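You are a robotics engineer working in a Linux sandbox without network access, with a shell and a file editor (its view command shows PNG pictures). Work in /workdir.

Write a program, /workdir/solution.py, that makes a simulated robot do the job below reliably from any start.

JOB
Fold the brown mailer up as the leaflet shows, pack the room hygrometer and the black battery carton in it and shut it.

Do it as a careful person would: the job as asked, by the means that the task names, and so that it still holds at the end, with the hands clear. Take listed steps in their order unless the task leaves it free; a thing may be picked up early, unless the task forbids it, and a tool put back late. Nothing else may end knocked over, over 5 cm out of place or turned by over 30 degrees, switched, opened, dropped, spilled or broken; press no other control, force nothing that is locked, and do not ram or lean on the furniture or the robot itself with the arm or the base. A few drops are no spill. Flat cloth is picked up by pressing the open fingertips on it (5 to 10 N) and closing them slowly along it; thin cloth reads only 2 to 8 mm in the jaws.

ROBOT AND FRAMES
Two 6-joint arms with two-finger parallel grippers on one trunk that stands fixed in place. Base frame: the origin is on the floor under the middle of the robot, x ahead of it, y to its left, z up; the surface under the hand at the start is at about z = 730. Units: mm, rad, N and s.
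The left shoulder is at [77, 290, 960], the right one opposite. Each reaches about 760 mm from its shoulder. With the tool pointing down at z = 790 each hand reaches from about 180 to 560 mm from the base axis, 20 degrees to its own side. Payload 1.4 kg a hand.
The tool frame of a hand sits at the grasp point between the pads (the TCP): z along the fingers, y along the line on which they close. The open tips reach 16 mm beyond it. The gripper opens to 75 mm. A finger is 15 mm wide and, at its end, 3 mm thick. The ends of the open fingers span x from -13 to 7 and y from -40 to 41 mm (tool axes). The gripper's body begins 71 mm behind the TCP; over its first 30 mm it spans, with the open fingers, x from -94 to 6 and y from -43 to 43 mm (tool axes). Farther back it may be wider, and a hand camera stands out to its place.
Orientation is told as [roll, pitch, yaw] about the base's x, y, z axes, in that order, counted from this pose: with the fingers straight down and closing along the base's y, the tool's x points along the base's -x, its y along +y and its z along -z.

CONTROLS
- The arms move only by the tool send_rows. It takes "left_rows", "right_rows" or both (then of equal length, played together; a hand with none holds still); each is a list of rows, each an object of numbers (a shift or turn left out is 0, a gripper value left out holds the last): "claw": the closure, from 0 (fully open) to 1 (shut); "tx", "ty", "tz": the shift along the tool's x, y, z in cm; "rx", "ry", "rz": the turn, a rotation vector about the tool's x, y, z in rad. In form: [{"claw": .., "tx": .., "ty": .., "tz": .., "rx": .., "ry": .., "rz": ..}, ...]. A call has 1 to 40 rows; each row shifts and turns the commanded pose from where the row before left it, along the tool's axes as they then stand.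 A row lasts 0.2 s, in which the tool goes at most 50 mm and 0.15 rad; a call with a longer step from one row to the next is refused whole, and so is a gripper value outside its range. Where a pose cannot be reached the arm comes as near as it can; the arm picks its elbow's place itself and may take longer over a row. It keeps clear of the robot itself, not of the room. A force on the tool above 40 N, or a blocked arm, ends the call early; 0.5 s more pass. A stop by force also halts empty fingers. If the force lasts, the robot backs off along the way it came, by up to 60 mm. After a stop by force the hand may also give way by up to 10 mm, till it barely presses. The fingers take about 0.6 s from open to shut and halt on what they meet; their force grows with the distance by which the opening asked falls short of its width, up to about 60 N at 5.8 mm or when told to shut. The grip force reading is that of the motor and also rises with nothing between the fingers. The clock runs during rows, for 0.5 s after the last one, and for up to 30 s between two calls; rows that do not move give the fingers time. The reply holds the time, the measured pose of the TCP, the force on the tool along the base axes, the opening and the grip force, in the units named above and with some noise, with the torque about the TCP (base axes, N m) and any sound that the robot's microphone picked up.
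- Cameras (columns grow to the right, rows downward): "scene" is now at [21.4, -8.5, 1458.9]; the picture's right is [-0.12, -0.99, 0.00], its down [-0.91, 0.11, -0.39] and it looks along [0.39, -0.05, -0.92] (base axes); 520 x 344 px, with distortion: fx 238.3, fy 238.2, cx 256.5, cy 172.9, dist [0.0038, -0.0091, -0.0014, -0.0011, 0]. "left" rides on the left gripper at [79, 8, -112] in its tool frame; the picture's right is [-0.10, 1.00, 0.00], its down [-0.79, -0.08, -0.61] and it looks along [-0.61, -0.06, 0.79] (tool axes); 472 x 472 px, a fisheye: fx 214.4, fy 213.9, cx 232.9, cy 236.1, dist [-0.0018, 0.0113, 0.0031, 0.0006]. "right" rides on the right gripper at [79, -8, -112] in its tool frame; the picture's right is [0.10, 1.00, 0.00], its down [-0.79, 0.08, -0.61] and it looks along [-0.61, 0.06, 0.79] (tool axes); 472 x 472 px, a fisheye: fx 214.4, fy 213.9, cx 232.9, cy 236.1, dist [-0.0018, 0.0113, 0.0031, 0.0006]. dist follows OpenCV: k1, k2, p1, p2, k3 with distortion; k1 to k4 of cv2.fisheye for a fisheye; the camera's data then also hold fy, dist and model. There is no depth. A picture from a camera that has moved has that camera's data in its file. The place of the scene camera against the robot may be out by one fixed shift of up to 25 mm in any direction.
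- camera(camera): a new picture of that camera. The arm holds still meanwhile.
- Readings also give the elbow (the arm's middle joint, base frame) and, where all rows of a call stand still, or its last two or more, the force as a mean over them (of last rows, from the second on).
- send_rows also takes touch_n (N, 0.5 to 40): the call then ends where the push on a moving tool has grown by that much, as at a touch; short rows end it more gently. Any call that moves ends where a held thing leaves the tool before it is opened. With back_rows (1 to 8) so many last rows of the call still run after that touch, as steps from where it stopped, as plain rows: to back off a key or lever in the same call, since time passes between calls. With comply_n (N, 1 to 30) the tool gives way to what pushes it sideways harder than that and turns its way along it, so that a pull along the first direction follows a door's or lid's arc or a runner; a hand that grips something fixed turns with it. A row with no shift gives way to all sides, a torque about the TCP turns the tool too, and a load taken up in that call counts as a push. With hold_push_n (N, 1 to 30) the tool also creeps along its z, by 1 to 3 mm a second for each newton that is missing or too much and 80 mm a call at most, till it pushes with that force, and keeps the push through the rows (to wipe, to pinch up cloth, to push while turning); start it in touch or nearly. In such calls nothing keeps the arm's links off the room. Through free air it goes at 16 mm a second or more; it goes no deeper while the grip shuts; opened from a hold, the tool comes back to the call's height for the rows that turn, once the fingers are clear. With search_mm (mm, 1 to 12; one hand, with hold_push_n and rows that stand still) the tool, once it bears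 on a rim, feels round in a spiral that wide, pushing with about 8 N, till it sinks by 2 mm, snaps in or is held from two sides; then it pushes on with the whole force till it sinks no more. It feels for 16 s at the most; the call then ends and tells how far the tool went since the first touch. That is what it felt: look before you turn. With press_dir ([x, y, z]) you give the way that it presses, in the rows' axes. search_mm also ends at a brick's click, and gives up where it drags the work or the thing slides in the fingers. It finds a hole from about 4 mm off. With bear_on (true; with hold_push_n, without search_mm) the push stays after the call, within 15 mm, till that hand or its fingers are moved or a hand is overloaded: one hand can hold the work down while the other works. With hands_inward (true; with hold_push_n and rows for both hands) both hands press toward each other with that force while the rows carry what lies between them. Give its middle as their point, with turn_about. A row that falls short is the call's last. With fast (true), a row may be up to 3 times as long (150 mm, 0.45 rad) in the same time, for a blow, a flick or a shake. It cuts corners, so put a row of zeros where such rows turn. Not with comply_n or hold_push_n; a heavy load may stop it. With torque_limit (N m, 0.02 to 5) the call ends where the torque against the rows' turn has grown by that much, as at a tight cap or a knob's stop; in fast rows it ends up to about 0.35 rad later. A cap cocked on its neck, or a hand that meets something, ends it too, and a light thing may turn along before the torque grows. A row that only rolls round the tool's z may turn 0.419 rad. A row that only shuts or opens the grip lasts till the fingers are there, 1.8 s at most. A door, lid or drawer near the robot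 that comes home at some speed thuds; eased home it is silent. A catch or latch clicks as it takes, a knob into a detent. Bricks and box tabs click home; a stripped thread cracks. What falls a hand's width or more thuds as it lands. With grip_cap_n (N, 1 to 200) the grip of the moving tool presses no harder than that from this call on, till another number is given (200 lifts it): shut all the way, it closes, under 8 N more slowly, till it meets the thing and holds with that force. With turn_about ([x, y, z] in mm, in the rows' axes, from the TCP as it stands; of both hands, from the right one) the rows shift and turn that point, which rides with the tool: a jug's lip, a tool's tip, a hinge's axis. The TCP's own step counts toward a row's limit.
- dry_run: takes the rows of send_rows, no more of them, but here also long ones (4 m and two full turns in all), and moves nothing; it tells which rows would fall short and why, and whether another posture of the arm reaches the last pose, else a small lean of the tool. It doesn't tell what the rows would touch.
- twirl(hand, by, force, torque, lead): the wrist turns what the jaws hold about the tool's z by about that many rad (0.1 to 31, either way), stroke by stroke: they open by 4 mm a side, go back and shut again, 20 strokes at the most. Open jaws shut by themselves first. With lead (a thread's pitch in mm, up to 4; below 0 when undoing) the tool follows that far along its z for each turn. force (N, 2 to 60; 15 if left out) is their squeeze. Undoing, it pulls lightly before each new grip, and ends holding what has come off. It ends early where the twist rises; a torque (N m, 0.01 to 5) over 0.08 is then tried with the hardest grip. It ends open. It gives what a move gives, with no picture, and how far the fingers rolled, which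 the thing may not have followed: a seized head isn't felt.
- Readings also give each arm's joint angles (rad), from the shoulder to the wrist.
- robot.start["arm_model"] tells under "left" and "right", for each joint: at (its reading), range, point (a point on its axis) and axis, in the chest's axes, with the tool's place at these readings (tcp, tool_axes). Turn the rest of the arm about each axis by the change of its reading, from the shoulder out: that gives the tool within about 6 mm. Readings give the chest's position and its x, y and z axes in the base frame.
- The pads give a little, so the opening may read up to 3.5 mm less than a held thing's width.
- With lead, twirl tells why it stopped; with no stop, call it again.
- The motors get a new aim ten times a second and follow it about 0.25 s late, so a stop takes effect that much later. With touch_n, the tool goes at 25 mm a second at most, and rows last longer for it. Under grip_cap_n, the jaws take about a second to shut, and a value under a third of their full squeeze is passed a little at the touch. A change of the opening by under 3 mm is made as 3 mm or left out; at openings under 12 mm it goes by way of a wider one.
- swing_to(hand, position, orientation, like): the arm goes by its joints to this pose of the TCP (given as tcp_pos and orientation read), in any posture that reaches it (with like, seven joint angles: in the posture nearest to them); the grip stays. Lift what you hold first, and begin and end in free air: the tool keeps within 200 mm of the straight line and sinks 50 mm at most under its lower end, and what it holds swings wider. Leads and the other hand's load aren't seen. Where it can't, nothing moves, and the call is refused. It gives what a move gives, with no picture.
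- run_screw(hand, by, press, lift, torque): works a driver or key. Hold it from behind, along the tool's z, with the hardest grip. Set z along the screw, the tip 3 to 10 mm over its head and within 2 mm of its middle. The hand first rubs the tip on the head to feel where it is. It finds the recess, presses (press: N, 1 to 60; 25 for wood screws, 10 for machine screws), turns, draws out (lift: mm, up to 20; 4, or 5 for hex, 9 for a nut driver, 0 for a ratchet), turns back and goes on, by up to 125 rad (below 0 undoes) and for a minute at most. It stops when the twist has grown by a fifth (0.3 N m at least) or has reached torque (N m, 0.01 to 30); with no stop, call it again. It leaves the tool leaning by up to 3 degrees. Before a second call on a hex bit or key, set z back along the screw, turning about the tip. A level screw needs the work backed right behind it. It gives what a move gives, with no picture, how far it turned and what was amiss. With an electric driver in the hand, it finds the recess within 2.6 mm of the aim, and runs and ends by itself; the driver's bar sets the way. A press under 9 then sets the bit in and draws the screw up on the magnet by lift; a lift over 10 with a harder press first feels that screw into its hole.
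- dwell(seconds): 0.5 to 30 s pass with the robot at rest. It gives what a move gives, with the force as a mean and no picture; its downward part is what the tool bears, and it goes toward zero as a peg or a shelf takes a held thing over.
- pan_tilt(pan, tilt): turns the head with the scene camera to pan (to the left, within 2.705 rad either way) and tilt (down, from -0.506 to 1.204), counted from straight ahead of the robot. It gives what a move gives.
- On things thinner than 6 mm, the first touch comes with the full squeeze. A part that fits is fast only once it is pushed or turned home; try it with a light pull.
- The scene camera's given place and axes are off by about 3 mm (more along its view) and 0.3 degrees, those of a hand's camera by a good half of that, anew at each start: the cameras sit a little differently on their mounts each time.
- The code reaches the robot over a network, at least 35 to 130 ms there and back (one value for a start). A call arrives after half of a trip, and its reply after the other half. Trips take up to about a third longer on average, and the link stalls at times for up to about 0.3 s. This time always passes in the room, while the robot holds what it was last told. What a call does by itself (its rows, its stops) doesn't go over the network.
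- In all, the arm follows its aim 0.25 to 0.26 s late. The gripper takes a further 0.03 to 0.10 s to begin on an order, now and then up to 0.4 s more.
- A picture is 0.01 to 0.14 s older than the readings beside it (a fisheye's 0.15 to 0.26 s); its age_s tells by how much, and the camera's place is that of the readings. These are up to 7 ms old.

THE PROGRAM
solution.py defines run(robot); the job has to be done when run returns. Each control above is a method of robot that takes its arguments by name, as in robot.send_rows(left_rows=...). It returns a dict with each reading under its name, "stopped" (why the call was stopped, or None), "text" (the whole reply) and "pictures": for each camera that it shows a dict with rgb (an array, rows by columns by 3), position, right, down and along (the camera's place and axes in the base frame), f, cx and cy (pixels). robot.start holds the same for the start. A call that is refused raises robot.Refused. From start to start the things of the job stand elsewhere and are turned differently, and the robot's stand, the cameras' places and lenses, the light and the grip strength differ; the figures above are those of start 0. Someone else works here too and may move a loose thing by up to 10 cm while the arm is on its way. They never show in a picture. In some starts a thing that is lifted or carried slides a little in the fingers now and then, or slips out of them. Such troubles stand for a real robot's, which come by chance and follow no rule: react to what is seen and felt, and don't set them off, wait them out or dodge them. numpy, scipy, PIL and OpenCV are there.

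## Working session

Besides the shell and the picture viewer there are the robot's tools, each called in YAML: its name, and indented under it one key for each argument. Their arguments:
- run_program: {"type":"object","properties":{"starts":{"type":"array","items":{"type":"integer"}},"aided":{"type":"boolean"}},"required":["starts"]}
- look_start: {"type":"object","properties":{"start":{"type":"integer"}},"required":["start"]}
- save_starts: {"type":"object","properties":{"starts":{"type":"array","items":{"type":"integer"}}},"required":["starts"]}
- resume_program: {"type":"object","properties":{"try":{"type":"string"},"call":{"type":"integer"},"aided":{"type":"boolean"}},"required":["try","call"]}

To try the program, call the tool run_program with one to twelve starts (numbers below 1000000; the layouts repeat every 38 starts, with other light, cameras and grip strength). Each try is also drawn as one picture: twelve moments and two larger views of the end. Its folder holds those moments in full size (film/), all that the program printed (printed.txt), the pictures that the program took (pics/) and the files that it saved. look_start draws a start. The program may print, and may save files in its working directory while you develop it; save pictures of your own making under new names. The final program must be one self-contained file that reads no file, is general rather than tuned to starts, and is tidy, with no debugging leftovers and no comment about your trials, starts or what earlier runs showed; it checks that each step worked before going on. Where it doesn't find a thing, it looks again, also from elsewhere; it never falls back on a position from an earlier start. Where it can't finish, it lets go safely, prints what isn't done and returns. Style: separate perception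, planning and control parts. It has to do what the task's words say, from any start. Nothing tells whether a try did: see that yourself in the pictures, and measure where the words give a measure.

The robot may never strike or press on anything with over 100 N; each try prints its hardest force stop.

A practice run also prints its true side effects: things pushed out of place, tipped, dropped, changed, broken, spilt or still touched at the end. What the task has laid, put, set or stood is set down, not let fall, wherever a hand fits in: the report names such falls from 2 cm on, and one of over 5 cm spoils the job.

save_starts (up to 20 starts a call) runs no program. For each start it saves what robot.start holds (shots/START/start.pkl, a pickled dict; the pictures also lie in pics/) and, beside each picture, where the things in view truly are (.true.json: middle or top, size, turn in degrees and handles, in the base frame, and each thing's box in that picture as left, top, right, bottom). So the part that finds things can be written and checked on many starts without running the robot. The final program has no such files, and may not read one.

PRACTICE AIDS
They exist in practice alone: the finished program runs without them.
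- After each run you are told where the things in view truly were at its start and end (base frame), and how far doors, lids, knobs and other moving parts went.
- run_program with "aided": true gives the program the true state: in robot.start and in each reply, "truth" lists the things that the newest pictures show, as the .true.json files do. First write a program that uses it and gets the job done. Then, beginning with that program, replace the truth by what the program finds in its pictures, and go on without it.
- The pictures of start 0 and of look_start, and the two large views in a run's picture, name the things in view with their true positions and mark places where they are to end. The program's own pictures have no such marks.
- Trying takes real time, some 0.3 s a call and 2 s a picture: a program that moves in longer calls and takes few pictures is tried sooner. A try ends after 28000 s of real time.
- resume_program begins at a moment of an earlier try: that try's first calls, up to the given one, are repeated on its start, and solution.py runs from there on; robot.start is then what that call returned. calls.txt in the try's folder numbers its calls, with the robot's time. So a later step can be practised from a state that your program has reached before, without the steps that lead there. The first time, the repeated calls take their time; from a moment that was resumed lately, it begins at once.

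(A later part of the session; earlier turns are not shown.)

View /tmp/verify.png

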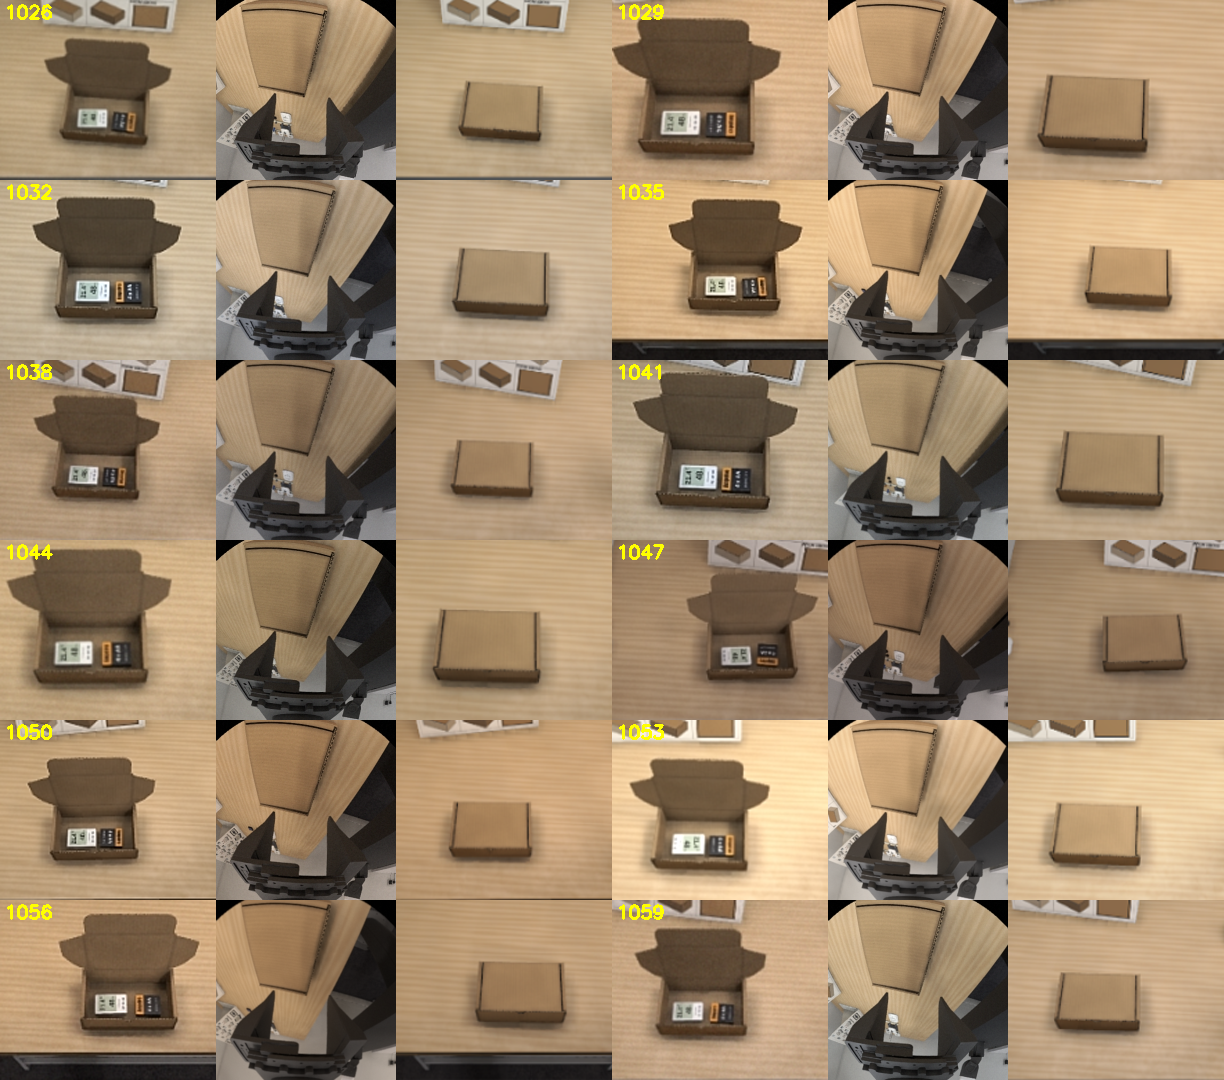

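run_program:
  starts: [2015,2018,2021,2024,2027,2030,2033,2036,2039,2042,2045,2048]

```text
start 2015: the program ran to its end; ended at 744 s after 379 calls; force stops 1, the hardest at 40 N; side effects: none; picture: runs/123_start2015/film.png
truly, at the start (base frame, mm): brown mailer middle [306.0, -10.0, 731.0], turned -52.0 degrees; room hygrometer middle [357.0, 378.0, 740.0], turned -55.0 degrees; brown mailer inside top [309.0, -8.0, 733.0], turned -52.0 degrees; black battery carton middle [303.0, -278.0, 738.0], turned 141.0 degrees; brown mailer right outer wall middle [392.0, -121.0, 731.0], turned to 0.0 degrees (shut 90.0, open 0.0); brown mailer right front ear middle [312.0, -176.0, 731.0], turned to -0.0 degrees (shut 90.0, open 0.0); brown mailer right wall top middle [413.0, -148.0, 731.0], turned to 0.0 degrees (shut 90.0, open 0.0); brown mailer right inner wall middle [434.0, -176.0, 731.0], turned to 0.0 degrees (shut 90.0, open 0.0); brown mailer left back ear middle [300.0, 156.0, 731.0], turned to 0.0 degrees (shut 90.0, open 0.0); brown mailer right back ear middle [465.0, -58.0, 731.0], turned to 0.0 degrees (shut 90.0, open 0.0); brown mailer front wall middle [229.0, -70.0, 731.0], turned to 0.0 degrees (shut 90.0, open 0.0); brown mailer left outer wall middle [221.0, 101.0, 731.0], turned to 0.0 degrees (shut 90.0, open 0.0); brown mailer back wall middle [384.0, 50.0, 731.0], turned to -0.0 degrees (shut 90.0, open 0.0); brown mailer left wall top middle [199.0, 128.0, 731.0], turned to 0.0 degrees (shut 90.0, open 0.0); brown mailer left lid wing middle [388.0, 205.0, 731.0], turned to 0.0 degrees (shut 90.0, open 0.0); brown mailer left inner wall middle [178.0, 156.0, 731.0], turned to 0.0 degrees (shut 90.0, open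 0.0)
truly, at the end (base frame, mm): brown mailer middle [387.0, 46.0, 731.0], turned -92.0 degrees; blue plug middle [374.0, -450.0, 736.0], turned 0.0 degrees; shield roof middle [395.0, 498.0, 738.0], turned -90.0 degrees; red plug middle [413.0, -478.0, 736.0], turned 0.0 degrees; yellow plug middle [452.0, -450.0, 736.0], turned 0.0 degrees; spacer middle [428.0, 600.0, 743.0], turned -90.0 degrees; thumb nut middle [468.0, 470.0, 737.0], turned -90.0 degrees; thumb nut middle [468.0, 530.0, 737.0], turned -90.0 degrees; right peg strip middle [450.0, 600.0, 736.0], turned -90.0 degrees; green plug middle [491.0, -480.0, 735.0], turned 0.0 degrees; spacer middle [472.0, 600.0, 743.0], turned -90.0 degrees; solar cell middle [528.0, 500.0, 735.0], turned -90.0 degrees; shield base middle [415.0, 710.0, 787.0], turned -90.0 degrees; spacer middle [516.0, 600.0, 743.0], turned -90.0 degrees; bronze filter cap middle [520.0, 648.0, 740.0], turned -90.0 degrees; brown mailer left wall top middle [390.0, 151.0, 795.0], turned to 81.6 degrees (shut 90.0, open 0.0)
truly, parts that move: brown mailer right outer wall turns from 90 (shut) to 0 (open) degrees: 0 at the start, -0.1 to 90.4 on the way, 89.6 at the end; brown mailer right front ear turns from 90 (shut) to 0 (open) degrees: -0 at the start, -21.9 to 171.5 on the way, 89.6 at the end; brown mailer right wall top turns from 90 (shut) to 0 (open) degrees: 0 at the start, 0 to 99.2 on the way, 81 at the end; brown mailer right inner wall turns from 90 (shut) to 0 (open) degrees: 0 at the start, 0 to 109.7 on the way, 98.2 at the end; brown mailer left back ear turns from 90 (shut) to 0 (open) degrees: 0 at the start, 0 to 163.5 on the way, 89.6 at the end; brown mailer right back ear turns from 90 (shut) to 0 (open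) degrees: 0 at the start, 0 to 172 on the way, 89.6 at the end; brown mailer front wall turns from 90 (shut) to 0 (open) degrees: 0 at the start, 0 to 148 on the way, 89.2 at the end; brown mailer left outer wall turns from 90 (shut) to 0 (open) degrees: 0 at the start, 0 to 90.4 on the way, 89.6 at the end
The mailer is folded, packed and shut.

start 2018: the program ran to its end; ended at 726 s after 375 calls; force stops 0; side effects: none; picture: runs/123_start2018/film.png
truly, at the start (base frame, mm): brown mailer middle [387.0, 26.0, 731.0], turned -123.0 degrees; room hygrometer middle [334.0, 314.0, 740.0], turned 144.0 degrees; brown mailer inside top [390.0, 24.0, 733.0], turned -123.0 degrees; black battery carton middle [332.0, -293.0, 738.0], turned -59.0 degrees; brown mailer right outer wall middle [311.0, -92.0, 731.0], turned to 0.0 degrees (shut 90.0, open 0.0); brown mailer right wall top middle [292.0, -121.0, 731.0], turned to 0.0 degrees (shut 90.0, open 0.0); brown mailer right inner wall middle [273.0, -150.0, 731.0], turned to 0.0 degrees (shut 90.0, open 0.0); brown mailer right back ear middle [395.0, -140.0, 731.0], turned to 0.0 degrees (shut 90.0, open 0.0); brown mailer right front ear middle [232.0, -35.0, 731.0], turned to -0.0 degrees (shut 90.0, open 0.0); brown mailer back wall middle [469.0, -27.0, 731.0], turned to -0.0 degrees (shut 90.0, open 0.0); brown mailer front wall middle [305.0, 79.0, 731.0], turned to 0.0 degrees (shut 90.0, open 0.0); brown mailer left front ear middle [379.0, 192.0, 731.0], turned to -0.0 degrees (shut 90.0, open 0.0); brown mailer right lid wing middle [486.0, -182.0, 731.0], turned to 0.0 degrees (shut 90.0, open 0.0); brown mailer left outer wall middle [463.0, 144.0, 731.0], turned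 to 0.0 degrees (shut 90.0, open 0.0); brown mailer lid middle [550.0, -79.0, 731.0], turned to 0.0 degrees (shut 90.0, open 0.0); brown mailer left wall top middle [482.0, 173.0, 731.0], turned to 0.0 degrees (shut 90.0, open 0.0)
truly, at the end (base frame, mm): brown mailer middle [391.0, 19.0, 731.0], turned -88.0 degrees; black battery carton middle [384.0, -28.0, 741.0], turned 1.0 degrees; blue plug middle [424.0, -450.0, 736.0], turned 0.0 degrees; shield roof middle [445.0, 498.0, 738.0], turned -90.0 degrees; spacer middle [434.0, 600.0, 743.0], turned -90.0 degrees; red plug middle [463.0, -478.0, 736.0], turned 0.0 degrees; spacer middle [478.0, 600.0, 743.0], turned -90.0 degrees; yellow plug middle [502.0, -450.0, 736.0], turned 0.0 degrees; thumb nut middle [518.0, 470.0, 737.0], turned -90.0 degrees; thumb nut middle [518.0, 530.0, 737.0], turned -90.0 degrees; right peg strip middle [500.0, 600.0, 736.0], turned -90.0 degrees; spacer middle [522.0, 600.0, 743.0], turned -90.0 degrees; green plug middle [541.0, -480.0, 735.0], turned 0.0 degrees; shield base middle [465.0, 710.0, 787.0], turned -90.0 degrees; solar cell middle [578.0, 500.0, 735.0], turned -90.0 degrees; spacer middle [566.0, 600.0, 743.0], turned -90.0 degrees
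truly, parts that move: brown mailer right outer wall turns from 90 (shut) to 0 (open) degrees: 0 at the start, 0 to 90.4 on the way, 89.6 at the end; brown mailer right wall top turns from 90 (shut) to 0 (open) degrees: 0 at the start, 0 to 99.1 on the way, 82.3 at the end; brown mailer right inner wall turns from 90 (shut) to 0 (open) degrees: 0 at the start, 0 to 107 on the way, 96.9 at the end; brown mailer right back ear turns from 90 (shut) to 0 (open) degrees: 0 at the start, 0 to 168 on the way, 89.6 at the end; brown mailer right front ear turns from 90 (shut) to 0 (open) degrees: -0 at the start, -21.4 to 171.8 on the way, 89.6 at the end; brown mailer back wall turns from 90 (shut) to 0 (open) degrees: -0 at the start, -0.1 to 91.2 on the way, 91 at the end; brown mailer front wall turns from 90 (shut) to 0 (open) degrees: 0 at the start, 0 to 146.2 on the way, 89.2 at the end; brown mailer left front ear turns from 90 (shut) to 0 (open) degrees: -0 at the start, -21.4 to 168.1 on the way, 89.6 at the end
The mailer is folded, packed and shut.

start 2021: the program ran to its end; ended at 706 s after 380 calls; force stops 0; side effects: none; picture: runs/123_start2021/film.png
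truly, at the start (base frame, mm): brown mailer middle [352.0, 66.0, 731.0], turned -104.0 degrees; room hygrometer middle [322.0, 367.0, 740.0], turned -81.0 degrees; brown mailer inside top [356.0, 65.0, 733.0], turned -104.0 degrees; black battery carton middle [330.0, -233.0, 738.0], turned -102.0 degrees; brown mailer left front ear middle [291.0, 220.0, 731.0], turned to -0.0 degrees (shut 90.0, open 0.0); brown mailer right front ear middle [226.0, -41.0, 731.0], turned to -0.0 degrees (shut 90.0, open 0.0); brown mailer right wall top middle [310.0, -104.0, 731.0], turned to 0.0 degrees (shut 90.0, open 0.0); brown mailer right outer wall middle [318.0, -70.0, 731.0], turned to 0.0 degrees (shut 90.0, open 0.0); brown mailer left wall top middle [395.0, 236.0, 731.0], turned to 0.0 degrees (shut 90.0, open 0.0); brown mailer left outer wall middle [386.0, 202.0, 731.0], turned to 0.0 degrees (shut 90.0, open 0.0); brown mailer right inner wall middle [302.0, -137.0, 731.0], turned to 0.0 degrees (shut 90.0, open 0.0); brown mailer left inner wall middle [403.0, 269.0, 731.0], turned to 0.0 degrees (shut 90.0, open 0.0); brown mailer front wall middle [258.0, 90.0, 731.0], turned to 0.0 degrees (shut 90.0, open 0.0); brown mailer right back ear middle [413.0, -88.0, 731.0], turned to 0.0 degrees (shut 90.0, open 0.0); brown mailer left back ear middle [479.0, 173.0, 731.0], turned to 0.0 degrees (shut 90.0, open 0.0); brown mailer back wall middle [448.0, 42.0, 731.0], turned to -0.0 degrees (shut 90.0, open 0.0)
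truly, at the end (base frame, mm): brown mailer middle [378.0, 62.0, 731.0], turned -91.0 degrees; blue plug middle [424.0, -400.0, 736.0], turned 0.0 degrees; shield roof middle [445.0, 548.0, 738.0], turned -90.0 degrees; red plug middle [463.0, -428.0, 736.0], turned 0.0 degrees; spacer middle [434.0, 650.0, 743.0], turned -90.0 degrees; yellow plug middle [502.0, -400.0, 736.0], turned 0.0 degrees; thumb nut middle [518.0, 520.0, 737.0], turned -90.0 degrees; spacer middle [478.0, 650.0, 743.0], turned -90.0 degrees; thumb nut middle [518.0, 580.0, 737.0], turned -90.0 degrees; green plug middle [541.0, -430.0, 735.0], turned 0.0 degrees; brown mailer left wall top middle [379.0, 168.0, 795.0], turned to 81.9 degrees (shut 90.0, open 0.0); right peg strip middle [500.0, 650.0, 736.0], turned -90.0 degrees; spacer middle [522.0, 650.0, 743.0], turned -90.0 degrees; brown mailer left front ear middle [342.0, 168.0, 762.0], turned to 89.6 degrees (shut 90.0, open 0.0); brown mailer left outer wall middle [379.0, 171.0, 763.0], turned to 89.6 degrees (shut 90.0, open 0.0); brown mailer left inner wall middle [379.0, 164.0, 764.0], turned to 97.4 degrees (shut 90.0, open 0.0)
truly, parts that move: brown mailer left front ear turns from 90 (shut) to 0 (open) degrees: -0 at the start, -22.8 to 172 on the way, 89.6 at the end; brown mailer right front ear turns from 90 (shut) to 0 (open) degrees: -0 at the start, -22.8 to 170.4 on the way, 89.6 at the end; brown mailer right wall top turns from 90 (shut) to 0 (open) degrees: 0 at the start, 0 to 98.3 on the way, 80.9 at the end; brown mailer right outer wall turns from 90 (shut) to 0 (open) degrees: 0 at the start, -0.3 to 90.4 on the way, 89.6 at the end; brown mailer left wall top turns from 90 (shut) to 0 (open) degrees: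 0 at the start, 0 to 98.5 on the way, 81.9 at the end; brown mailer left outer wall turns from 90 (shut) to 0 (open) degrees: 0 at the start, -0.2 to 90.4 on the way, 89.6 at the end; brown mailer right inner wall turns from 90 (shut) to 0 (open) degrees: 0 at the start, 0 to 109.1 on the way, 98.4 at the end; brown mailer left inner wall turns from 90 (shut) to 0 (open) degrees: 0 at the start, 0 to 109.9 on the way, 97.4 at the end
The mailer is folded, packed and shut.

start 2024: the program ran to its end; ended at 695 s after 347 calls; force stops 0; side effects: none; picture: runs/123_start2024/film.png
truly, at the start (base frame, mm): brown mailer middle [380.0, 104.0, 731.0], turned -97.0 degrees; room hygrometer middle [322.0, 440.0, 740.0], turned -59.0 degrees; brown mailer inside top [384.0, 103.0, 733.0], turned -97.0 degrees; black battery carton middle [334.0, -258.0, 738.0], turned -141.0 degrees; brown mailer left front ear middle [301.0, 250.0, 731.0], turned to -0.0 degrees (shut 90.0, open 0.0); brown mailer left outer wall middle [397.0, 242.0, 731.0], turned to 0.0 degrees (shut 90.0, open 0.0); brown mailer left wall top middle [402.0, 277.0, 731.0], turned to 0.0 degrees (shut 90.0, open 0.0); brown mailer left inner wall middle [406.0, 311.0, 731.0], turned to 0.0 degrees (shut 90.0, open 0.0); brown mailer front wall middle [283.0, 116.0, 731.0], turned to 0.0 degrees (shut 90.0, open 0.0); brown mailer right front ear middle [267.0, -18.0, 731.0], turned to -0.0 degrees (shut 90.0, open 0.0); brown mailer right outer wall middle [362.0, -35.0, 731.0], turned to 0.0 degrees (shut 90.0, open 0.0); brown mailer right wall top middle [357.0, -70.0, 731.0], turned to 0.0 degrees (shut 90.0, open 0.0); brown mailer right inner wall middle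 [353.0, -104.0, 731.0], turned to 0.0 degrees (shut 90.0, open 0.0); brown mailer left back ear middle [493.0, 225.0, 731.0], turned to 0.0 degrees (shut 90.0, open 0.0); brown mailer back wall middle [477.0, 91.0, 731.0], turned to -0.0 degrees (shut 90.0, open 0.0); brown mailer right back ear middle [458.0, -42.0, 731.0], turned to 0.0 degrees (shut 90.0, open 0.0)
truly, at the end (base frame, mm): brown mailer middle [382.0, 40.0, 731.0], turned -93.0 degrees; blue plug middle [424.0, -400.0, 736.0], turned 0.0 degrees; shield roof middle [445.0, 548.0, 738.0], turned -90.0 degrees; red plug middle [463.0, -428.0, 736.0], turned 0.0 degrees; yellow plug middle [502.0, -400.0, 736.0], turned 0.0 degrees; thumb nut middle [518.0, 520.0, 737.0], turned -90.0 degrees; spacer middle [478.0, 650.0, 743.0], turned -90.0 degrees; thumb nut middle [518.0, 580.0, 737.0], turned -90.0 degrees; green plug middle [541.0, -430.0, 735.0], turned 0.0 degrees; right peg strip middle [500.0, 650.0, 736.0], turned -90.0 degrees; spacer middle [522.0, 650.0, 743.0], turned -90.0 degrees; brown mailer left wall top middle [386.0, 145.0, 795.0], turned to 81.2 degrees (shut 90.0, open 0.0); solar cell middle [578.0, 550.0, 735.0], turned -90.0 degrees; brown mailer left front ear middle [349.0, 146.0, 762.0], turned to 89.6 degrees (shut 90.0, open 0.0); brown mailer left outer wall middle [386.0, 148.0, 763.0], turned to 89.6 degrees (shut 90.0, open 0.0); spacer middle [566.0, 650.0, 743.0], turned -90.0 degrees
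truly, parts that move: brown mailer left front ear turns from 90 (shut) to 0 (open) degrees: -0 at the start, -21.6 to 172 on the way, 89.6 at the end; brown mailer left outer wall turns from 90 (shut) to 0 (open) degrees: 0 at the start, -0.2 to 90.4 on the way, 89.6 at the end; brown mailer left wall top turns from 90 (shut) to 0 (open) degrees: 0 at the start, 0 to 98.7 on the way, 81.2 at the end; brown mailer left inner wall turns from 90 (shut) to 0 (open) degrees: 0 at the start, 0 to 110.8 on the way, 98.1 at the end; brown mailer front wall turns from 90 (shut) to 0 (open) degrees: 0 at the start, 0 to 146.2 on the way, 89.2 at the end; brown mailer right front ear turns from 90 (shut) to 0 (open) degrees: -0 at the start, -21.6 to 172 on the way, 89.6 at the end; brown mailer right outer wall turns from 90 (shut) to 0 (open) degrees: 0 at the start, 0 to 90.4 on the way, 89.6 at the end; brown mailer right wall top turns from 90 (shut) to 0 (open) degrees: 0 at the start, 0 to 99.3 on the way, 81.1 at the end
The mailer is folded, packed and shut.

start 2027: the program ran to its end; ended at 681 s after 362 calls; force stops 0; side effects: none; picture: runs/123_start2027/film.png
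truly, at the start (base frame, mm): brown mailer middle [353.0, 7.0, 731.0], turned -79.0 degrees; room hygrometer middle [344.0, 325.0, 740.0], turned 10.0 degrees; brown mailer inside top [357.0, 8.0, 733.0], turned -79.0 degrees; black battery carton middle [357.0, -284.0, 738.0], turned 66.0 degrees; brown mailer right front ear middle [285.0, -145.0, 731.0], turned to -0.0 degrees (shut 90.0, open 0.0); brown mailer right outer wall middle [381.0, -130.0, 731.0], turned to 0.0 degrees (shut 90.0, open 0.0); brown mailer right wall top middle [388.0, -165.0, 731.0], turned to 0.0 degrees (shut 90.0, open 0.0); brown mailer front wall middle [257.0, -13.0, 731.0], turned to 0.0 degrees (shut 90.0, open 0.0); brown mailer right inner wall middle [394.0, -198.0, 731.0], turned to 0.0 degrees (shut 90.0, open 0.0); brown mailer left outer wall middle [325.0, 144.0, 731.0], turned to 0.0 degrees (shut 90.0, open 0.0); brown mailer left wall top middle [318.0, 178.0, 731.0], turned to 0.0 degrees (shut 90.0, open 0.0); brown mailer left front ear middle [231.0, 120.0, 731.0], turned to -0.0 degrees (shut 90.0, open 0.0); brown mailer left inner wall middle [311.0, 212.0, 731.0], turned to 0.0 degrees (shut 90.0, open 0.0); brown mailer right back ear middle [474.0, -106.0, 731.0], turned to 0.0 degrees (shut 90.0, open 0.0); brown mailer left back ear middle [421.0, 158.0, 731.0], turned to 0.0 degrees (shut 90.0, open 0.0); brown mailer back wall middle [449.0, 26.0, 731.0], turned to -0.0 degrees (shut 90.0, open 0.0)
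truly, at the end (base frame, mm): brown mailer middle [367.0, 20.0, 731.0], turned -90.0 degrees; black battery carton middle [357.0, -27.0, 741.0], turned 179.0 degrees; blue plug middle [424.0, -450.0, 736.0], turned 0.0 degrees; shield roof middle [445.0, 498.0, 738.0], turned -90.0 degrees; red plug middle [463.0, -478.0, 736.0], turned 0.0 degrees; spacer middle [434.0, 600.0, 743.0], turned -90.0 degrees; yellow plug middle [502.0, -450.0, 736.0], turned 0.0 degrees; spacer middle [478.0, 600.0, 743.0], turned -90.0 degrees; thumb nut middle [518.0, 470.0, 737.0], turned -90.0 degrees; thumb nut middle [518.0, 530.0, 737.0], turned -90.0 degrees; right peg strip middle [500.0, 600.0, 736.0], turned -90.0 degrees; green plug middle [541.0, -480.0, 735.0], turned 0.0 degrees; spacer middle [522.0, 600.0, 743.0], turned -90.0 degrees; shield base middle [465.0, 710.0, 787.0], turned -90.0 degrees; solar cell middle [578.0, 500.0, 735.0], turned -90.0 degrees; spacer middle [566.0, 600.0, 743.0], turned -90.0 degrees
truly, parts that move: brown mailer right front ear turns from 90 (shut) to 0 (open) degrees: -0 at the start, -24.3 to 172 on the way, 89.6 at the end; brown mailer right outer wall turns from 90 (shut) to 0 (open) degrees: 0 at the start, 0 to 90.4 on the way, 89.6 at the end; brown mailer right wall top turns from 90 (shut) to 0 (open) degrees: 0 at the start, 0 to 98.8 on the way, 82.4 at the end; brown mailer front wall turns from 90 (shut) to 0 (open) degrees: 0 at the start, 0 to 147.3 on the way, 89.3 at the end; brown mailer right inner wall turns from 90 (shut) to 0 (open) degrees: 0 at the start, 0 to 107.3 on the way, 96.9 at the end; brown mailer left outer wall turns from 90 (shut) to 0 (open) degrees: 0 at the start, 0 to 90.4 on the way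, 89.6 at the end; brown mailer left wall top turns from 90 (shut) to 0 (open) degrees: 0 at the start, 0 to 99.6 on the way, 80.4 at the end; brown mailer left front ear turns from 90 (shut) to 0 (open) degrees: -0 at the start, -24.3 to 172 on the way, 89.6 at the end
The mailer is folded, packed and shut.

start 2030: the program ran to its end; ended at 738 s after 406 calls; force stops 1, the hardest at 40 N; side effects: none; picture: runs/123_start2030/film.png
truly, at the start (base frame, mm): brown mailer middle [425.0, 52.0, 731.0], turned 161.0 degrees; room hygrometer middle [396.0, 329.0, 740.0], turned -5.0 degrees; brown mailer inside top [423.0, 48.0, 733.0], turned 161.0 degrees; black battery carton middle [415.0, -328.0, 738.0], turned 134.0 degrees; brown mailer right lid wing middle [247.0, -95.0, 731.0], turned to 0.0 degrees (shut 90.0, open 0.0); brown mailer lid middle [362.0, -132.0, 731.0], turned to 0.0 degrees (shut 90.0, open 0.0); brown mailer right back ear middle [266.0, 4.0, 731.0], turned to 0.0 degrees (shut 90.0, open 0.0); brown mailer tuck flap middle [332.0, -220.0, 731.0], turned to -0.0 degrees (shut 90.0, open 0.0); brown mailer back wall middle [393.0, -41.0, 731.0], turned to -0.0 degrees (shut 90.0, open 0.0); spacer middle [484.0, 550.0, 743.0], turned -90.0 degrees; shield roof middle [495.0, 448.0, 738.0], turned -90.0 degrees; brown mailer right outer wall middle [292.0, 97.0, 731.0], turned to 0.0 degrees (shut 90.0, open 0.0); brown mailer right wall top middle [259.0, 108.0, 731.0], turned to 0.0 degrees (shut 90.0, open 0.0); brown mailer left lid wing middle [476.0, -172.0, 731.0], turned to 0.0 degrees (shut 90.0, open 0.0); spacer middle [528.0, 550.0, 743.0], turned -90.0 degrees; brown mailer right inner wall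 middle [226.0, 119.0, 731.0], turned to 0.0 degrees (shut 90.0, open 0.0)
truly, at the end (base frame, mm): brown mailer middle [399.0, -8.0, 731.0], turned -93.0 degrees; black battery carton middle [385.0, -58.0, 741.0], turned 175.0 degrees; blue plug middle [474.0, -500.0, 736.0], turned 0.0 degrees; spacer middle [484.0, 550.0, 743.0], turned -90.0 degrees; shield roof middle [495.0, 448.0, 738.0], turned -90.0 degrees; red plug middle [513.0, -528.0, 736.0], turned 0.0 degrees; spacer middle [528.0, 550.0, 743.0], turned -90.0 degrees; yellow plug middle [552.0, -500.0, 736.0], turned 0.0 degrees; right peg strip middle [550.0, 550.0, 736.0], turned -90.0 degrees; thumb nut middle [568.0, 480.0, 737.0], turned -90.0 degrees; shield base middle [515.0, 660.0, 787.0], turned -90.0 degrees; thumb nut middle [568.0, 420.0, 737.0], turned -90.0 degrees; spacer middle [572.0, 550.0, 743.0], turned -90.0 degrees; green plug middle [591.0, -530.0, 735.0], turned 0.0 degrees; spacer middle [616.0, 550.0, 743.0], turned -90.0 degrees; brown mailer right wall top middle [394.0, -113.0, 795.0], turned to 80.7 degrees (shut 90.0, open 0.0)
truly, parts that move: brown mailer right lid wing turns from 90 (shut) to 0 (open) degrees: 0 at the start, 0 to 172 on the way, 93.9 at the end; brown mailer lid turns from 90 (shut) to 0 (open) degrees: 0 at the start, -1.3 to 91 on the way, 91 at the end; brown mailer right back ear turns from 90 (shut) to 0 (open) degrees: 0 at the start, 0 to 164.3 on the way, 89.6 at the end; brown mailer tuck flap turns from 90 (shut) to 0 (open) degrees: -0 at the start, -0.4 to 114.8 on the way, 88.6 at the end; brown mailer back wall turns from 90 (shut) to 0 (open) degrees: -0 at the start, -0.1 to 91.1 on the way, 91.1 at the end; brown mailer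 right outer wall turns from 90 (shut) to 0 (open) degrees: 0 at the start, 0 to 90.4 on the way, 89.6 at the end; brown mailer right wall top turns from 90 (shut) to 0 (open) degrees: 0 at the start, -0.1 to 99.1 on the way, 80.7 at the end; brown mailer left lid wing turns from 90 (shut) to 0 (open) degrees: 0 at the start, 0 to 172 on the way, 89.9 at the end
The mailer is folded, packed and shut.

start 2033: the program ran to its end; ended at 731 s after 375 calls; force stops 0; side effects: none; picture: runs/123_start2033/film.png
truly, at the start (base frame, mm): brown mailer middle [435.0, -72.0, 731.0], turned -106.0 degrees; room hygrometer middle [457.0, 234.0, 740.0], turned -85.0 degrees; brown mailer inside top [439.0, -74.0, 733.0], turned -106.0 degrees; black battery carton middle [439.0, -444.0, 738.0], turned -17.0 degrees; brown mailer left front ear middle [379.0, 84.0, 731.0], turned to -0.0 degrees (shut 90.0, open 0.0); brown mailer right inner wall middle [378.0, -274.0, 731.0], turned to 0.0 degrees (shut 90.0, open 0.0); brown mailer right wall top middle [387.0, -241.0, 731.0], turned to 0.0 degrees (shut 90.0, open 0.0); brown mailer right outer wall middle [397.0, -207.0, 731.0], turned to 0.0 degrees (shut 90.0, open 0.0); brown mailer front wall middle [341.0, -46.0, 731.0], turned to 0.0 degrees (shut 90.0, open 0.0); brown mailer left outer wall middle [474.0, 62.0, 731.0], turned to 0.0 degrees (shut 90.0, open 0.0); brown mailer left wall top middle [483.0, 96.0, 731.0], turned to 0.0 degrees (shut 90.0, open 0.0); brown mailer right front ear middle [305.0, -176.0, 731.0], turned to -0.0 degrees (shut 90.0, open 0.0); brown mailer left inner wall middle [493.0, 129.0, 731.0], turned to 0.0 degrees (shut 90.0, open 0.0); brown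 mailer right back ear middle [491.0, -229.0, 731.0], turned to 0.0 degrees (shut 90.0, open 0.0); brown mailer left back ear middle [565.0, 31.0, 731.0], turned to 0.0 degrees (shut 90.0, open 0.0); brown mailer right lid wing middle [591.0, -242.0, 731.0], turned to 0.0 degrees (shut 90.0, open 0.0)
truly, at the end (base frame, mm): brown mailer middle [397.0, -59.0, 731.0], turned -92.0 degrees; black battery carton middle [384.0, -107.0, 741.0], turned 177.0 degrees; spacer middle [534.0, 500.0, 743.0], turned -90.0 degrees; blue plug middle [524.0, -550.0, 736.0], turned 0.0 degrees; shield roof middle [545.0, 398.0, 738.0], turned -90.0 degrees; brown mailer right wall top middle [394.0, -165.0, 795.0], turned to 80.1 degrees (shut 90.0, open 0.0); spacer middle [578.0, 500.0, 743.0], turned -90.0 degrees; red plug middle [563.0, -578.0, 736.0], turned 0.0 degrees; brown mailer right outer wall middle [394.0, -168.0, 763.0], turned to 89.6 degrees (shut 90.0, open 0.0); shield base middle [565.0, 610.0, 787.0], turned -90.0 degrees; brown mailer right inner wall middle [394.0, -161.0, 765.0], turned to 99.1 degrees (shut 90.0, open 0.0); brown mailer right lid wing middle [394.0, -155.0, 769.0], turned to 94.4 degrees (shut 90.0, open 0.0); right peg strip middle [600.0, 500.0, 736.0], turned -90.0 degrees; yellow plug middle [602.0, -550.0, 736.0], turned 0.0 degrees; spacer middle [622.0, 500.0, 743.0], turned -90.0 degrees; thumb nut middle [618.0, 430.0, 737.0], turned -90.0 degrees
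truly, parts that move: brown mailer left front ear turns from 90 (shut) to 0 (open) degrees: -0 at the start, -21.7 to 171.8 on the way, 89.6 at the end; brown mailer right inner wall turns from 90 (shut) to 0 (open) degrees: 0 at the start, 0 to 110.6 on the way, 99.1 at the end; brown mailer right wall top turns from 90 (shut) to 0 (open) degrees: 0 at the start, 0 to 99.4 on the way, 80.1 at the end; brown mailer right outer wall turns from 90 (shut) to 0 (open) degrees: 0 at the start, -0.8 to 90.4 on the way, 89.6 at the end; brown mailer front wall turns from 90 (shut) to 0 (open) degrees: 0 at the start, 0 to 146.4 on the way, 89.2 at the end; brown mailer left outer wall turns from 90 (shut) to 0 (open) degrees: 0 at the start, 0 to 90.4 on the way, 89.6 at the end; brown mailer left wall top turns from 90 (shut) to 0 (open) degrees: 0 at the start, 0 to 97.6 on the way, 81.8 at the end; brown mailer right front ear turns from 90 (shut) to 0 (open) degrees: -0 at the start, -21.7 to 172 on the way, 89.6 at the end
The mailer is folded, packed and shut.

start 2036: the program ran to its end; ended at 720 s after 369 calls; force stops 0; side effects: none; picture: runs/123_start2036/film.png
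truly, at the start (base frame, mm): brown mailer middle [399.0, 198.0, 731.0], turned -60.0 degrees; room hygrometer middle [385.0, 477.0, 740.0], turned 33.0 degrees; brown mailer inside top [403.0, 200.0, 733.0], turned -60.0 degrees; black battery carton middle [356.0, -237.0, 738.0], turned 122.0 degrees; brown mailer left wall top middle [313.0, 350.0, 731.0], turned to 0.0 degrees (shut 90.0, open 0.0); blue plug middle [424.0, -350.0, 736.0], turned 0.0 degrees; brown mailer left inner wall middle [296.0, 380.0, 731.0], turned to 0.0 degrees (shut 90.0, open 0.0); red plug middle [463.0, -378.0, 736.0], turned 0.0 degrees; brown mailer left outer wall middle [330.0, 319.0, 731.0], turned to 0.0 degrees (shut 90.0, open 0.0); brown mailer left back ear middle [417.0, 363.0, 731.0], turned to 0.0 degrees (shut 90.0, open 0.0); yellow plug middle [502.0, -350.0, 736.0], turned 0.0 degrees; brown mailer left front ear middle [249.0, 267.0, 731.0], turned to -0.0 degrees (shut 90.0, open 0.0); green plug middle [541.0, -380.0, 735.0], turned 0.0 degrees; brown mailer left lid wing middle [510.0, 399.0, 731.0], turned to 0.0 degrees (shut 90.0, open 0.0); brown mailer back wall middle [485.0, 246.0, 731.0], turned to -0.0 degrees (shut 90.0, open 0.0); brown mailer front wall middle [314.0, 149.0, 731.0], turned to 0.0 degrees (shut 90.0, open 0.0)
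truly, at the end (base frame, mm): brown mailer middle [366.0, 65.0, 731.0], turned -92.0 degrees; blue plug middle [424.0, -350.0, 736.0], turned 0.0 degrees; shield roof middle [445.0, 598.0, 738.0], turned -90.0 degrees; red plug middle [463.0, -378.0, 736.0], turned 0.0 degrees; thumb nut middle [518.0, 570.0, 737.0], turned -90.0 degrees; yellow plug middle [502.0, -350.0, 736.0], turned 0.0 degrees; brown mailer left wall top middle [371.0, 170.0, 795.0], turned to 82.1 degrees (shut 90.0, open 0.0); thumb nut middle [518.0, 630.0, 737.0], turned -90.0 degrees; brown mailer left front ear middle [334.0, 171.0, 762.0], turned to 89.6 degrees (shut 90.0, open 0.0); green plug middle [541.0, -380.0, 735.0], turned 0.0 degrees; brown mailer left outer wall middle [371.0, 173.0, 763.0], turned to 89.6 degrees (shut 90.0, open 0.0); spacer middle [478.0, 700.0, 743.0], turned -90.0 degrees; brown mailer left inner wall middle [371.0, 166.0, 764.0], turned to 97.2 degrees (shut 90.0, open 0.0); brown mailer left lid wing middle [370.0, 162.0, 769.0], turned to 90.0 degrees (shut 90.0, open 0.0); right peg strip middle [500.0, 700.0, 736.0], turned -90.0 degrees; spacer middle [522.0, 700.0, 743.0], turned -90.0 degrees
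truly, parts that move: brown mailer left wall top turns from 90 (shut) to 0 (open) degrees: 0 at the start, 0 to 99.4 on the way, 82.1 at the end; brown mailer left inner wall turns from 90 (shut) to 0 (open) degrees: 0 at the start, 0 to 104.6 on the way, 97.2 at the end; brown mailer left outer wall turns from 90 (shut) to 0 (open) degrees: 0 at the start, 0 to 90.4 on the way, 89.6 at the end; brown mailer left back ear turns from 90 (shut) to 0 (open) degrees: 0 at the start, 0 to 163.6 on the way, 89.6 at the end; brown mailer left front ear turns from 90 (shut) to 0 (open) degrees: -0 at the start, -26.7 to 170.9 on the way, 89.6 at the end; brown mailer left lid wing turns from 90 (shut) to 0 (open) degrees: 0 at the start, 0 to 172 on the way, 90 at the end; brown mailer back wall turns from 90 (shut) to 0 (open) degrees: -0 at the start, -0.1 to 91.2 on the way, 91 at the end; brown mailer front wall turns from 90 (shut) to 0 (open) degrees: 0 at the start, 0 to 148 on the way, 89.2 at the end
The mailer is folded, packed and shut.

start 2039: the program ran to its end; ended at 729 s after 385 calls; force stops 0; side effects: none; picture: runs/123_start2039/film.png
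truly, at the start (base frame, mm): brown mailer middle [310.0, 91.0, 731.0], turned -112.0 degrees; room hygrometer middle [346.0, 425.0, 740.0], turned -19.0 degrees; brown mailer inside top [314.0, 90.0, 733.0], turned -112.0 degrees; black battery carton middle [397.0, -221.0, 738.0], turned -36.0 degrees; brown mailer right outer wall middle [258.0, -39.0, 731.0], turned to 0.0 degrees (shut 90.0, open 0.0); brown mailer right wall top middle [246.0, -71.0, 731.0], turned to 0.0 degrees (shut 90.0, open 0.0); brown mailer right inner wall middle [233.0, -103.0, 731.0], turned to 0.0 degrees (shut 90.0, open 0.0); brown mailer right back ear middle [350.0, -70.0, 731.0], turned to 0.0 degrees (shut 90.0, open 0.0); brown mailer right front ear middle [170.0, 2.0, 731.0], turned to -0.0 degrees (shut 90.0, open 0.0); brown mailer back wall middle [401.0, 55.0, 731.0], turned to -0.0 degrees (shut 90.0, open 0.0); brown mailer right lid wing middle [448.0, -93.0, 731.0], turned to 0.0 degrees (shut 90.0, open 0.0); brown mailer front wall middle [219.0, 127.0, 731.0], turned to 0.0 degrees (shut 90.0, open 0.0); shield roof middle [445.0, 598.0, 738.0], turned -90.0 degrees; brown mailer lid middle [491.0, 20.0, 731.0], turned to 0.0 degrees (shut 90.0, open 0.0); brown mailer left front ear middle [270.0, 252.0, 731.0], turned to -0.0 degrees (shut 90.0, open 0.0); spacer middle [434.0, 700.0, 743.0], turned -90.0 degrees
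truly, at the end (base frame, mm): brown mailer middle [382.0, 59.0, 731.0], turned -91.0 degrees; black battery carton middle [368.0, 7.0, 741.0], turned -1.0 degrees; blue plug middle [424.0, -350.0, 736.0], turned 0.0 degrees; shield roof middle [445.0, 598.0, 738.0], turned -90.0 degrees; red plug middle [463.0, -378.0, 736.0], turned 0.0 degrees; yellow plug middle [502.0, -350.0, 736.0], turned 0.0 degrees; thumb nut middle [518.0, 570.0, 737.0], turned -90.0 degrees; green plug middle [541.0, -380.0, 735.0], turned 0.0 degrees; thumb nut middle [518.0, 630.0, 737.0], turned -90.0 degrees; brown mailer left wall top middle [383.0, 164.0, 795.0], turned to 81.8 degrees (shut 90.0, open 0.0); spacer middle [478.0, 700.0, 743.0], turned -90.0 degrees; brown mailer left front ear middle [346.0, 165.0, 762.0], turned to 89.6 degrees (shut 90.0, open 0.0); brown mailer left outer wall middle [383.0, 167.0, 763.0], turned to 89.6 degrees (shut 90.0, open 0.0); brown mailer left inner wall middle [383.0, 160.0, 764.0], turned to 97.5 degrees (shut 90.0, open 0.0); brown mailer left lid wing middle [383.0, 156.0, 769.0], turned to 89.4 degrees (shut 90.0, open 0.0); right peg strip middle [500.0, 700.0, 736.0], turned -90.0 degrees
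truly, parts that move: brown mailer right outer wall turns from 90 (shut) to 0 (open) degrees: 0 at the start, 0 to 90.4 on the way, 89.6 at the end; brown mailer right wall top turns from 90 (shut) to 0 (open) degrees: 0 at the start, 0 to 99.5 on the way, 80.5 at the end; brown mailer right inner wall turns from 90 (shut) to 0 (open) degrees: 0 at the start, 0 to 104.8 on the way, 98.7 at the end; brown mailer right back ear turns from 90 (shut) to 0 (open) degrees: 0 at the start, 0 to 172 on the way, 89.6 at the end; brown mailer right front ear turns from 90 (shut) to 0 (open) degrees: -0 at the start, -29 to 170.7 on the way, 89.6 at the end; brown mailer back wall turns from 90 (shut) to 0 (open) degrees: -0 at the start, -0 to 91.2 on the way, 91.1 at the end; brown mailer right lid wing turns from 90 (shut) to 0 (open) degrees: 0 at the start, 0 to 172 on the way, 92 at the end; brown mailer front wall turns from 90 (shut) to 0 (open) degrees: 0 at the start, 0 to 149.1 on the way, 89.2 at the end
The mailer is folded, packed and shut.

start 2042: the program ran to its end; ended at 756 s after 400 calls; force stops 0; side effects: none; picture: runs/123_start2042/film.png
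truly, at the start (base frame, mm): brown mailer middle [311.0, 97.0, 731.0], turned -64.0 degrees; room hygrometer middle [346.0, 437.0, 740.0], turned 12.0 degrees; brown mailer inside top [315.0, 99.0, 733.0], turned -64.0 degrees; black battery carton middle [358.0, -261.0, 738.0], turned 92.0 degrees; brown mailer right front ear middle [284.0, -67.0, 731.0], turned to -0.0 degrees (shut 90.0, open 0.0); brown mailer right wall top middle [389.0, -60.0, 731.0], turned to 0.0 degrees (shut 90.0, open 0.0); brown mailer right outer wall middle [373.0, -29.0, 731.0], turned to 0.0 degrees (shut 90.0, open 0.0); brown mailer right inner wall middle [404.0, -91.0, 731.0], turned to 0.0 degrees (shut 90.0, open 0.0); brown mailer right back ear middle [458.0, 19.0, 731.0], turned to 0.0 degrees (shut 90.0, open 0.0); brown mailer front wall middle [224.0, 54.0, 731.0], turned to 0.0 degrees (shut 90.0, open 0.0); brown mailer left wall top middle [234.0, 254.0, 731.0], turned to 0.0 degrees (shut 90.0, open 0.0); brown mailer left back ear middle [339.0, 261.0, 731.0], turned to 0.0 degrees (shut 90.0, open 0.0); brown mailer left outer wall middle [250.0, 222.0, 731.0], turned to 0.0 degrees (shut 90.0, open 0.0); brown mailer left inner wall middle [219.0, 285.0, 731.0], turned to 0.0 degrees (shut 90.0, open 0.0); brown mailer back wall middle [399.0, 140.0, 731.0], turned to -0.0 degrees (shut 90.0, open 0.0); brown mailer left lid wing middle [434.0, 292.0, 731.0], turned to 0.0 degrees (shut 90.0, open 0.0)
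truly, at the end (base frame, mm): brown mailer middle [364.0, 72.0, 731.0], turned -94.0 degrees; black battery carton middle [350.0, 22.0, 741.0], turned 176.0 degrees; blue plug middle [424.0, -400.0, 736.0], turned 0.0 degrees; shield roof middle [445.0, 548.0, 738.0], turned -90.0 degrees; red plug middle [463.0, -428.0, 736.0], turned 0.0 degrees; spacer middle [434.0, 650.0, 743.0], turned -90.0 degrees; thumb nut middle [518.0, 520.0, 737.0], turned -90.0 degrees; yellow plug middle [502.0, -400.0, 736.0], turned 0.0 degrees; spacer middle [478.0, 650.0, 743.0], turned -90.0 degrees; thumb nut middle [518.0, 580.0, 737.0], turned -90.0 degrees; brown mailer left wall top middle [370.0, 177.0, 795.0], turned to 81.7 degrees (shut 90.0, open 0.0); green plug middle [541.0, -430.0, 735.0], turned 0.0 degrees; right peg strip middle [500.0, 650.0, 736.0], turned -90.0 degrees; brown mailer left front ear middle [333.0, 180.0, 762.0], turned to 89.6 degrees (shut 90.0, open 0.0); spacer middle [522.0, 650.0, 743.0], turned -90.0 degrees; brown mailer left outer wall middle [370.0, 181.0, 763.0], turned to 89.6 degrees (shut 90.0, open 0.0)
truly, parts that move: brown mailer right front ear turns from 90 (shut) to 0 (open) degrees: -0 at the start, -28 to 171.4 on the way, 89.6 at the end; brown mailer right wall top turns from 90 (shut) to 0 (open) degrees: 0 at the start, 0 to 99 on the way, 80.3 at the end; brown mailer right outer wall turns from 90 (shut) to 0 (open) degrees: 0 at the start, 0 to 90.4 on the way, 89.6 at the end; brown mailer right inner wall turns from 90 (shut) to 0 (open) degrees: 0 at the start, 0 to 111.4 on the way, 98.9 at the end; brown mailer right back ear turns from 90 (shut) to 0 (open) degrees: 0 at the start, 0 to 169 on the way,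 89.6 at the end; brown mailer front wall turns from 90 (shut) to 0 (open) degrees: 0 at the start, 0 to 148.8 on the way, 89.2 at the end; brown mailer left wall top turns from 90 (shut) to 0 (open) degrees: 0 at the start, 0 to 99.7 on the way, 81.7 at the end; brown mailer left back ear turns from 90 (shut) to 0 (open) degrees: 0 at the start, 0 to 158.5 on the way, 89.6 at the end
The mailer is folded, packed and shut.

start 2045: the program ran to its end; ended at 830 s after 418 calls; force stops 1, the hardest at 40 N; side effects: none; picture: runs/123_start2045/film.png
truly, at the start (base frame, mm): brown mailer middle [296.0, 30.0, 731.0], turned -127.0 degrees; room hygrometer middle [257.0, 360.0, 740.0], turned 21.0 degrees; brown mailer inside top [299.0, 27.0, 733.0], turned -127.0 degrees; black battery carton middle [348.0, -300.0, 738.0], turned -68.0 degrees; brown mailer right lid wing middle [379.0, -185.0, 731.0], turned to 0.0 degrees (shut 90.0, open 0.0); brown mailer right back ear middle [291.0, -136.0, 731.0], turned to 0.0 degrees (shut 90.0, open 0.0); brown mailer lid middle [451.0, -88.0, 731.0], turned to 0.0 degrees (shut 90.0, open 0.0); brown mailer back wall middle [374.0, -30.0, 731.0], turned to -0.0 degrees (shut 90.0, open 0.0); brown mailer left front ear middle [300.0, 196.0, 731.0], turned to -0.0 degrees (shut 90.0, open 0.0); brown mailer left outer wall middle [380.0, 141.0, 731.0], turned to 0.0 degrees (shut 90.0, open 0.0); brown mailer right outer wall middle [211.0, -82.0, 731.0], turned to 0.0 degrees (shut 90.0, open 0.0); brown mailer tuck flap middle [525.0, -144.0, 731.0], turned to -0.0 degrees (shut 90.0, open 0.0); brown mailer front wall middle [218.0, 89.0, 731.0], turned to 0.0 degrees (shut 90.0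, open 0.0); brown mailer left wall top middle [401.0, 169.0, 731.0], turned to 0.0 degrees (shut 90.0, open 0.0); brown mailer right wall top middle [190.0, -110.0, 731.0], turned to 0.0 degrees (shut 90.0, open 0.0); brown mailer left inner wall middle [422.0, 196.0, 731.0], turned to 0.0 degrees (shut 90.0, open 0.0)
truly, at the end (base frame, mm): brown mailer middle [384.0, 20.0, 731.0], turned -93.0 degrees; black battery carton middle [373.0, -23.0, 741.0], turned -4.0 degrees; shield roof middle [395.0, 548.0, 738.0], turned -90.0 degrees; blue plug middle [374.0, -400.0, 736.0], turned 0.0 degrees; red plug middle [413.0, -428.0, 736.0], turned 0.0 degrees; thumb nut middle [468.0, 520.0, 737.0], turned -90.0 degrees; yellow plug middle [452.0, -400.0, 736.0], turned 0.0 degrees; thumb nut middle [468.0, 580.0, 737.0], turned -90.0 degrees; spacer middle [428.0, 650.0, 743.0], turned -90.0 degrees; green plug middle [491.0, -430.0, 735.0], turned 0.0 degrees; right peg strip middle [450.0, 650.0, 736.0], turned -90.0 degrees; spacer middle [472.0, 650.0, 743.0], turned -90.0 degrees; solar cell middle [528.0, 550.0, 735.0], turned -90.0 degrees; spacer middle [516.0, 650.0, 743.0], turned -90.0 degrees; shield base middle [415.0, 760.0, 787.0], turned -90.0 degrees; bronze filter cap middle [520.0, 698.0, 740.0], turned -90.0 degrees
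truly, parts that move: brown mailer right lid wing turns from 90 (shut) to 0 (open) degrees: 0 at the start, 0 to 172 on the way, 94.1 at the end; brown mailer right back ear turns from 90 (shut) to 0 (open) degrees: 0 at the start, 0 to 172 on the way, 89.6 at the end; brown mailer lid turns from 90 (shut) to 0 (open) degrees: 0 at the start, -1.4 to 90.8 on the way, 90.8 at the end; brown mailer back wall turns from 90 (shut) to 0 (open) degrees: -0 at the start, -0 to 91.2 on the way, 91.2 at the end; brown mailer left front ear turns from 90 (shut) to 0 (open) degrees: -0 at the start, -24.2 to 172 on the way, 89.6 at the end; brown mailer left outer wall turns from 90 (shut) to 0 (open) degrees: 0 at the start, 0 to 90.4 on the way, 89.6 at the end; brown mailer right outer wall turns from 90 (shut) to 0 (open) degrees: 0 at the start, -0.6 to 90.4 on the way, 89.6 at the end; brown mailer tuck flap turns from 90 (shut) to 0 (open) degrees: -0 at the start, -0.6 to 120.9 on the way, 88.8 at the end
The mailer is folded, packed and shut.

start 2048: the program ran to its end; ended at 718 s after 367 calls; force stops 0; side effects: none; picture: runs/123_start2048/film.png
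truly, at the start (base frame, mm): brown mailer middle [369.0, -147.0, 731.0], turned -55.0 degrees; room hygrometer middle [363.0, 228.0, 740.0], turned 160.0 degrees; brown mailer inside top [372.0, -145.0, 733.0], turned -55.0 degrees; black battery carton middle [391.0, -428.0, 738.0], turned 140.0 degrees; brown mailer left inner wall middle [250.0, 25.0, 731.0], turned to 0.0 degrees (shut 90.0, open 0.0); brown mailer left wall top middle [269.0, -3.0, 731.0], turned to 0.0 degrees (shut 90.0, open 0.0); brown mailer left outer wall middle [289.0, -32.0, 731.0], turned to 0.0 degrees (shut 90.0, open 0.0); brown mailer left back ear middle [371.0, 19.0, 731.0], turned to 0.0 degrees (shut 90.0, open 0.0); brown mailer left front ear middle [212.0, -91.0, 731.0], turned to -0.0 degrees (shut 90.0, open 0.0); blue plug middle [474.0, -550.0, 736.0], turned 0.0 degrees; brown mailer left lid wing middle [461.0, 64.0, 731.0], turned to 0.0 degrees (shut 90.0, open 0.0); red plug middle [513.0, -578.0, 736.0], turned 0.0 degrees; brown mailer back wall middle [449.0, -91.0, 731.0], turned to -0.0 degrees (shut 90.0, open 0.0); brown mailer front wall middle [288.0, -203.0, 731.0], turned to 0.0 degrees (shut 90.0, open 0.0); brown mailer right front ear middle [366.0, -313.0, 731.0], turned to -0.0 degrees (shut 90.0, open 0.0); yellow plug middle [552.0, -550.0, 736.0], turned 0.0 degrees
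truly, at the end (base frame, mm): brown mailer middle [401.0, -62.0, 731.0], turned -91.0 degrees; black battery carton middle [390.0, -110.0, 741.0], turned 177.0 degrees; spacer middle [484.0, 500.0, 743.0], turned -90.0 degrees; blue plug middle [474.0, -550.0, 736.0], turned 0.0 degrees; shield roof middle [495.0, 398.0, 738.0], turned -90.0 degrees; spacer middle [528.0, 500.0, 743.0], turned -90.0 degrees; red plug middle [513.0, -578.0, 736.0], turned 0.0 degrees; shield base middle [515.0, 610.0, 787.0], turned -90.0 degrees; right peg strip middle [550.0, 500.0, 736.0], turned -90.0 degrees; yellow plug middle [552.0, -550.0, 736.0], turned 0.0 degrees; spacer middle [572.0, 500.0, 743.0], turned -90.0 degrees; brown mailer right wall top middle [400.0, -167.0, 795.0], turned to 81.2 degrees (shut 90.0, open 0.0); thumb nut middle [568.0, 430.0, 737.0], turned -90.0 degrees; thumb nut middle [568.0, 370.0, 737.0], turned -90.0 degrees; brown mailer right outer wall middle [400.0, -170.0, 763.0], turned to 89.6 degrees (shut 90.0, open 0.0); brown mailer right inner wall middle [400.0, -163.0, 765.0], turned to 98.0 degrees (shut 90.0, open 0.0)
truly, parts that move: brown mailer left inner wall turns from 90 (shut) to 0 (open) degrees: 0 at the start, 0 to 111.8 on the way, 98 at the end; brown mailer left wall top turns from 90 (shut) to 0 (open) degrees: 0 at the start, 0 to 99.2 on the way, 81.2 at the end; brown mailer left outer wall turns from 90 (shut) to 0 (open) degrees: 0 at the start, 0 to 90.4 on the way, 89.6 at the end; brown mailer left back ear turns from 90 (shut) to 0 (open) degrees: 0 at the start, 0 to 172 on the way, 89.6 at the end; brown mailer left front ear turns from 90 (shut) to 0 (open) degrees: -0 at the start, -19.6 to 171.7 on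 the way, 89.6 at the end; brown mailer left lid wing turns from 90 (shut) to 0 (open) degrees: 0 at the start, 0 to 172 on the way, 89.6 at the end; brown mailer back wall turns from 90 (shut) to 0 (open) degrees: -0 at the start, -0 to 91.2 on the way, 91 at the end; brown mailer front wall turns from 90 (shut) to 0 (open) degrees: 0 at the start, 0 to 145.6 on the way, 89.2 at the end
The mailer is folded, packed and shut.
```

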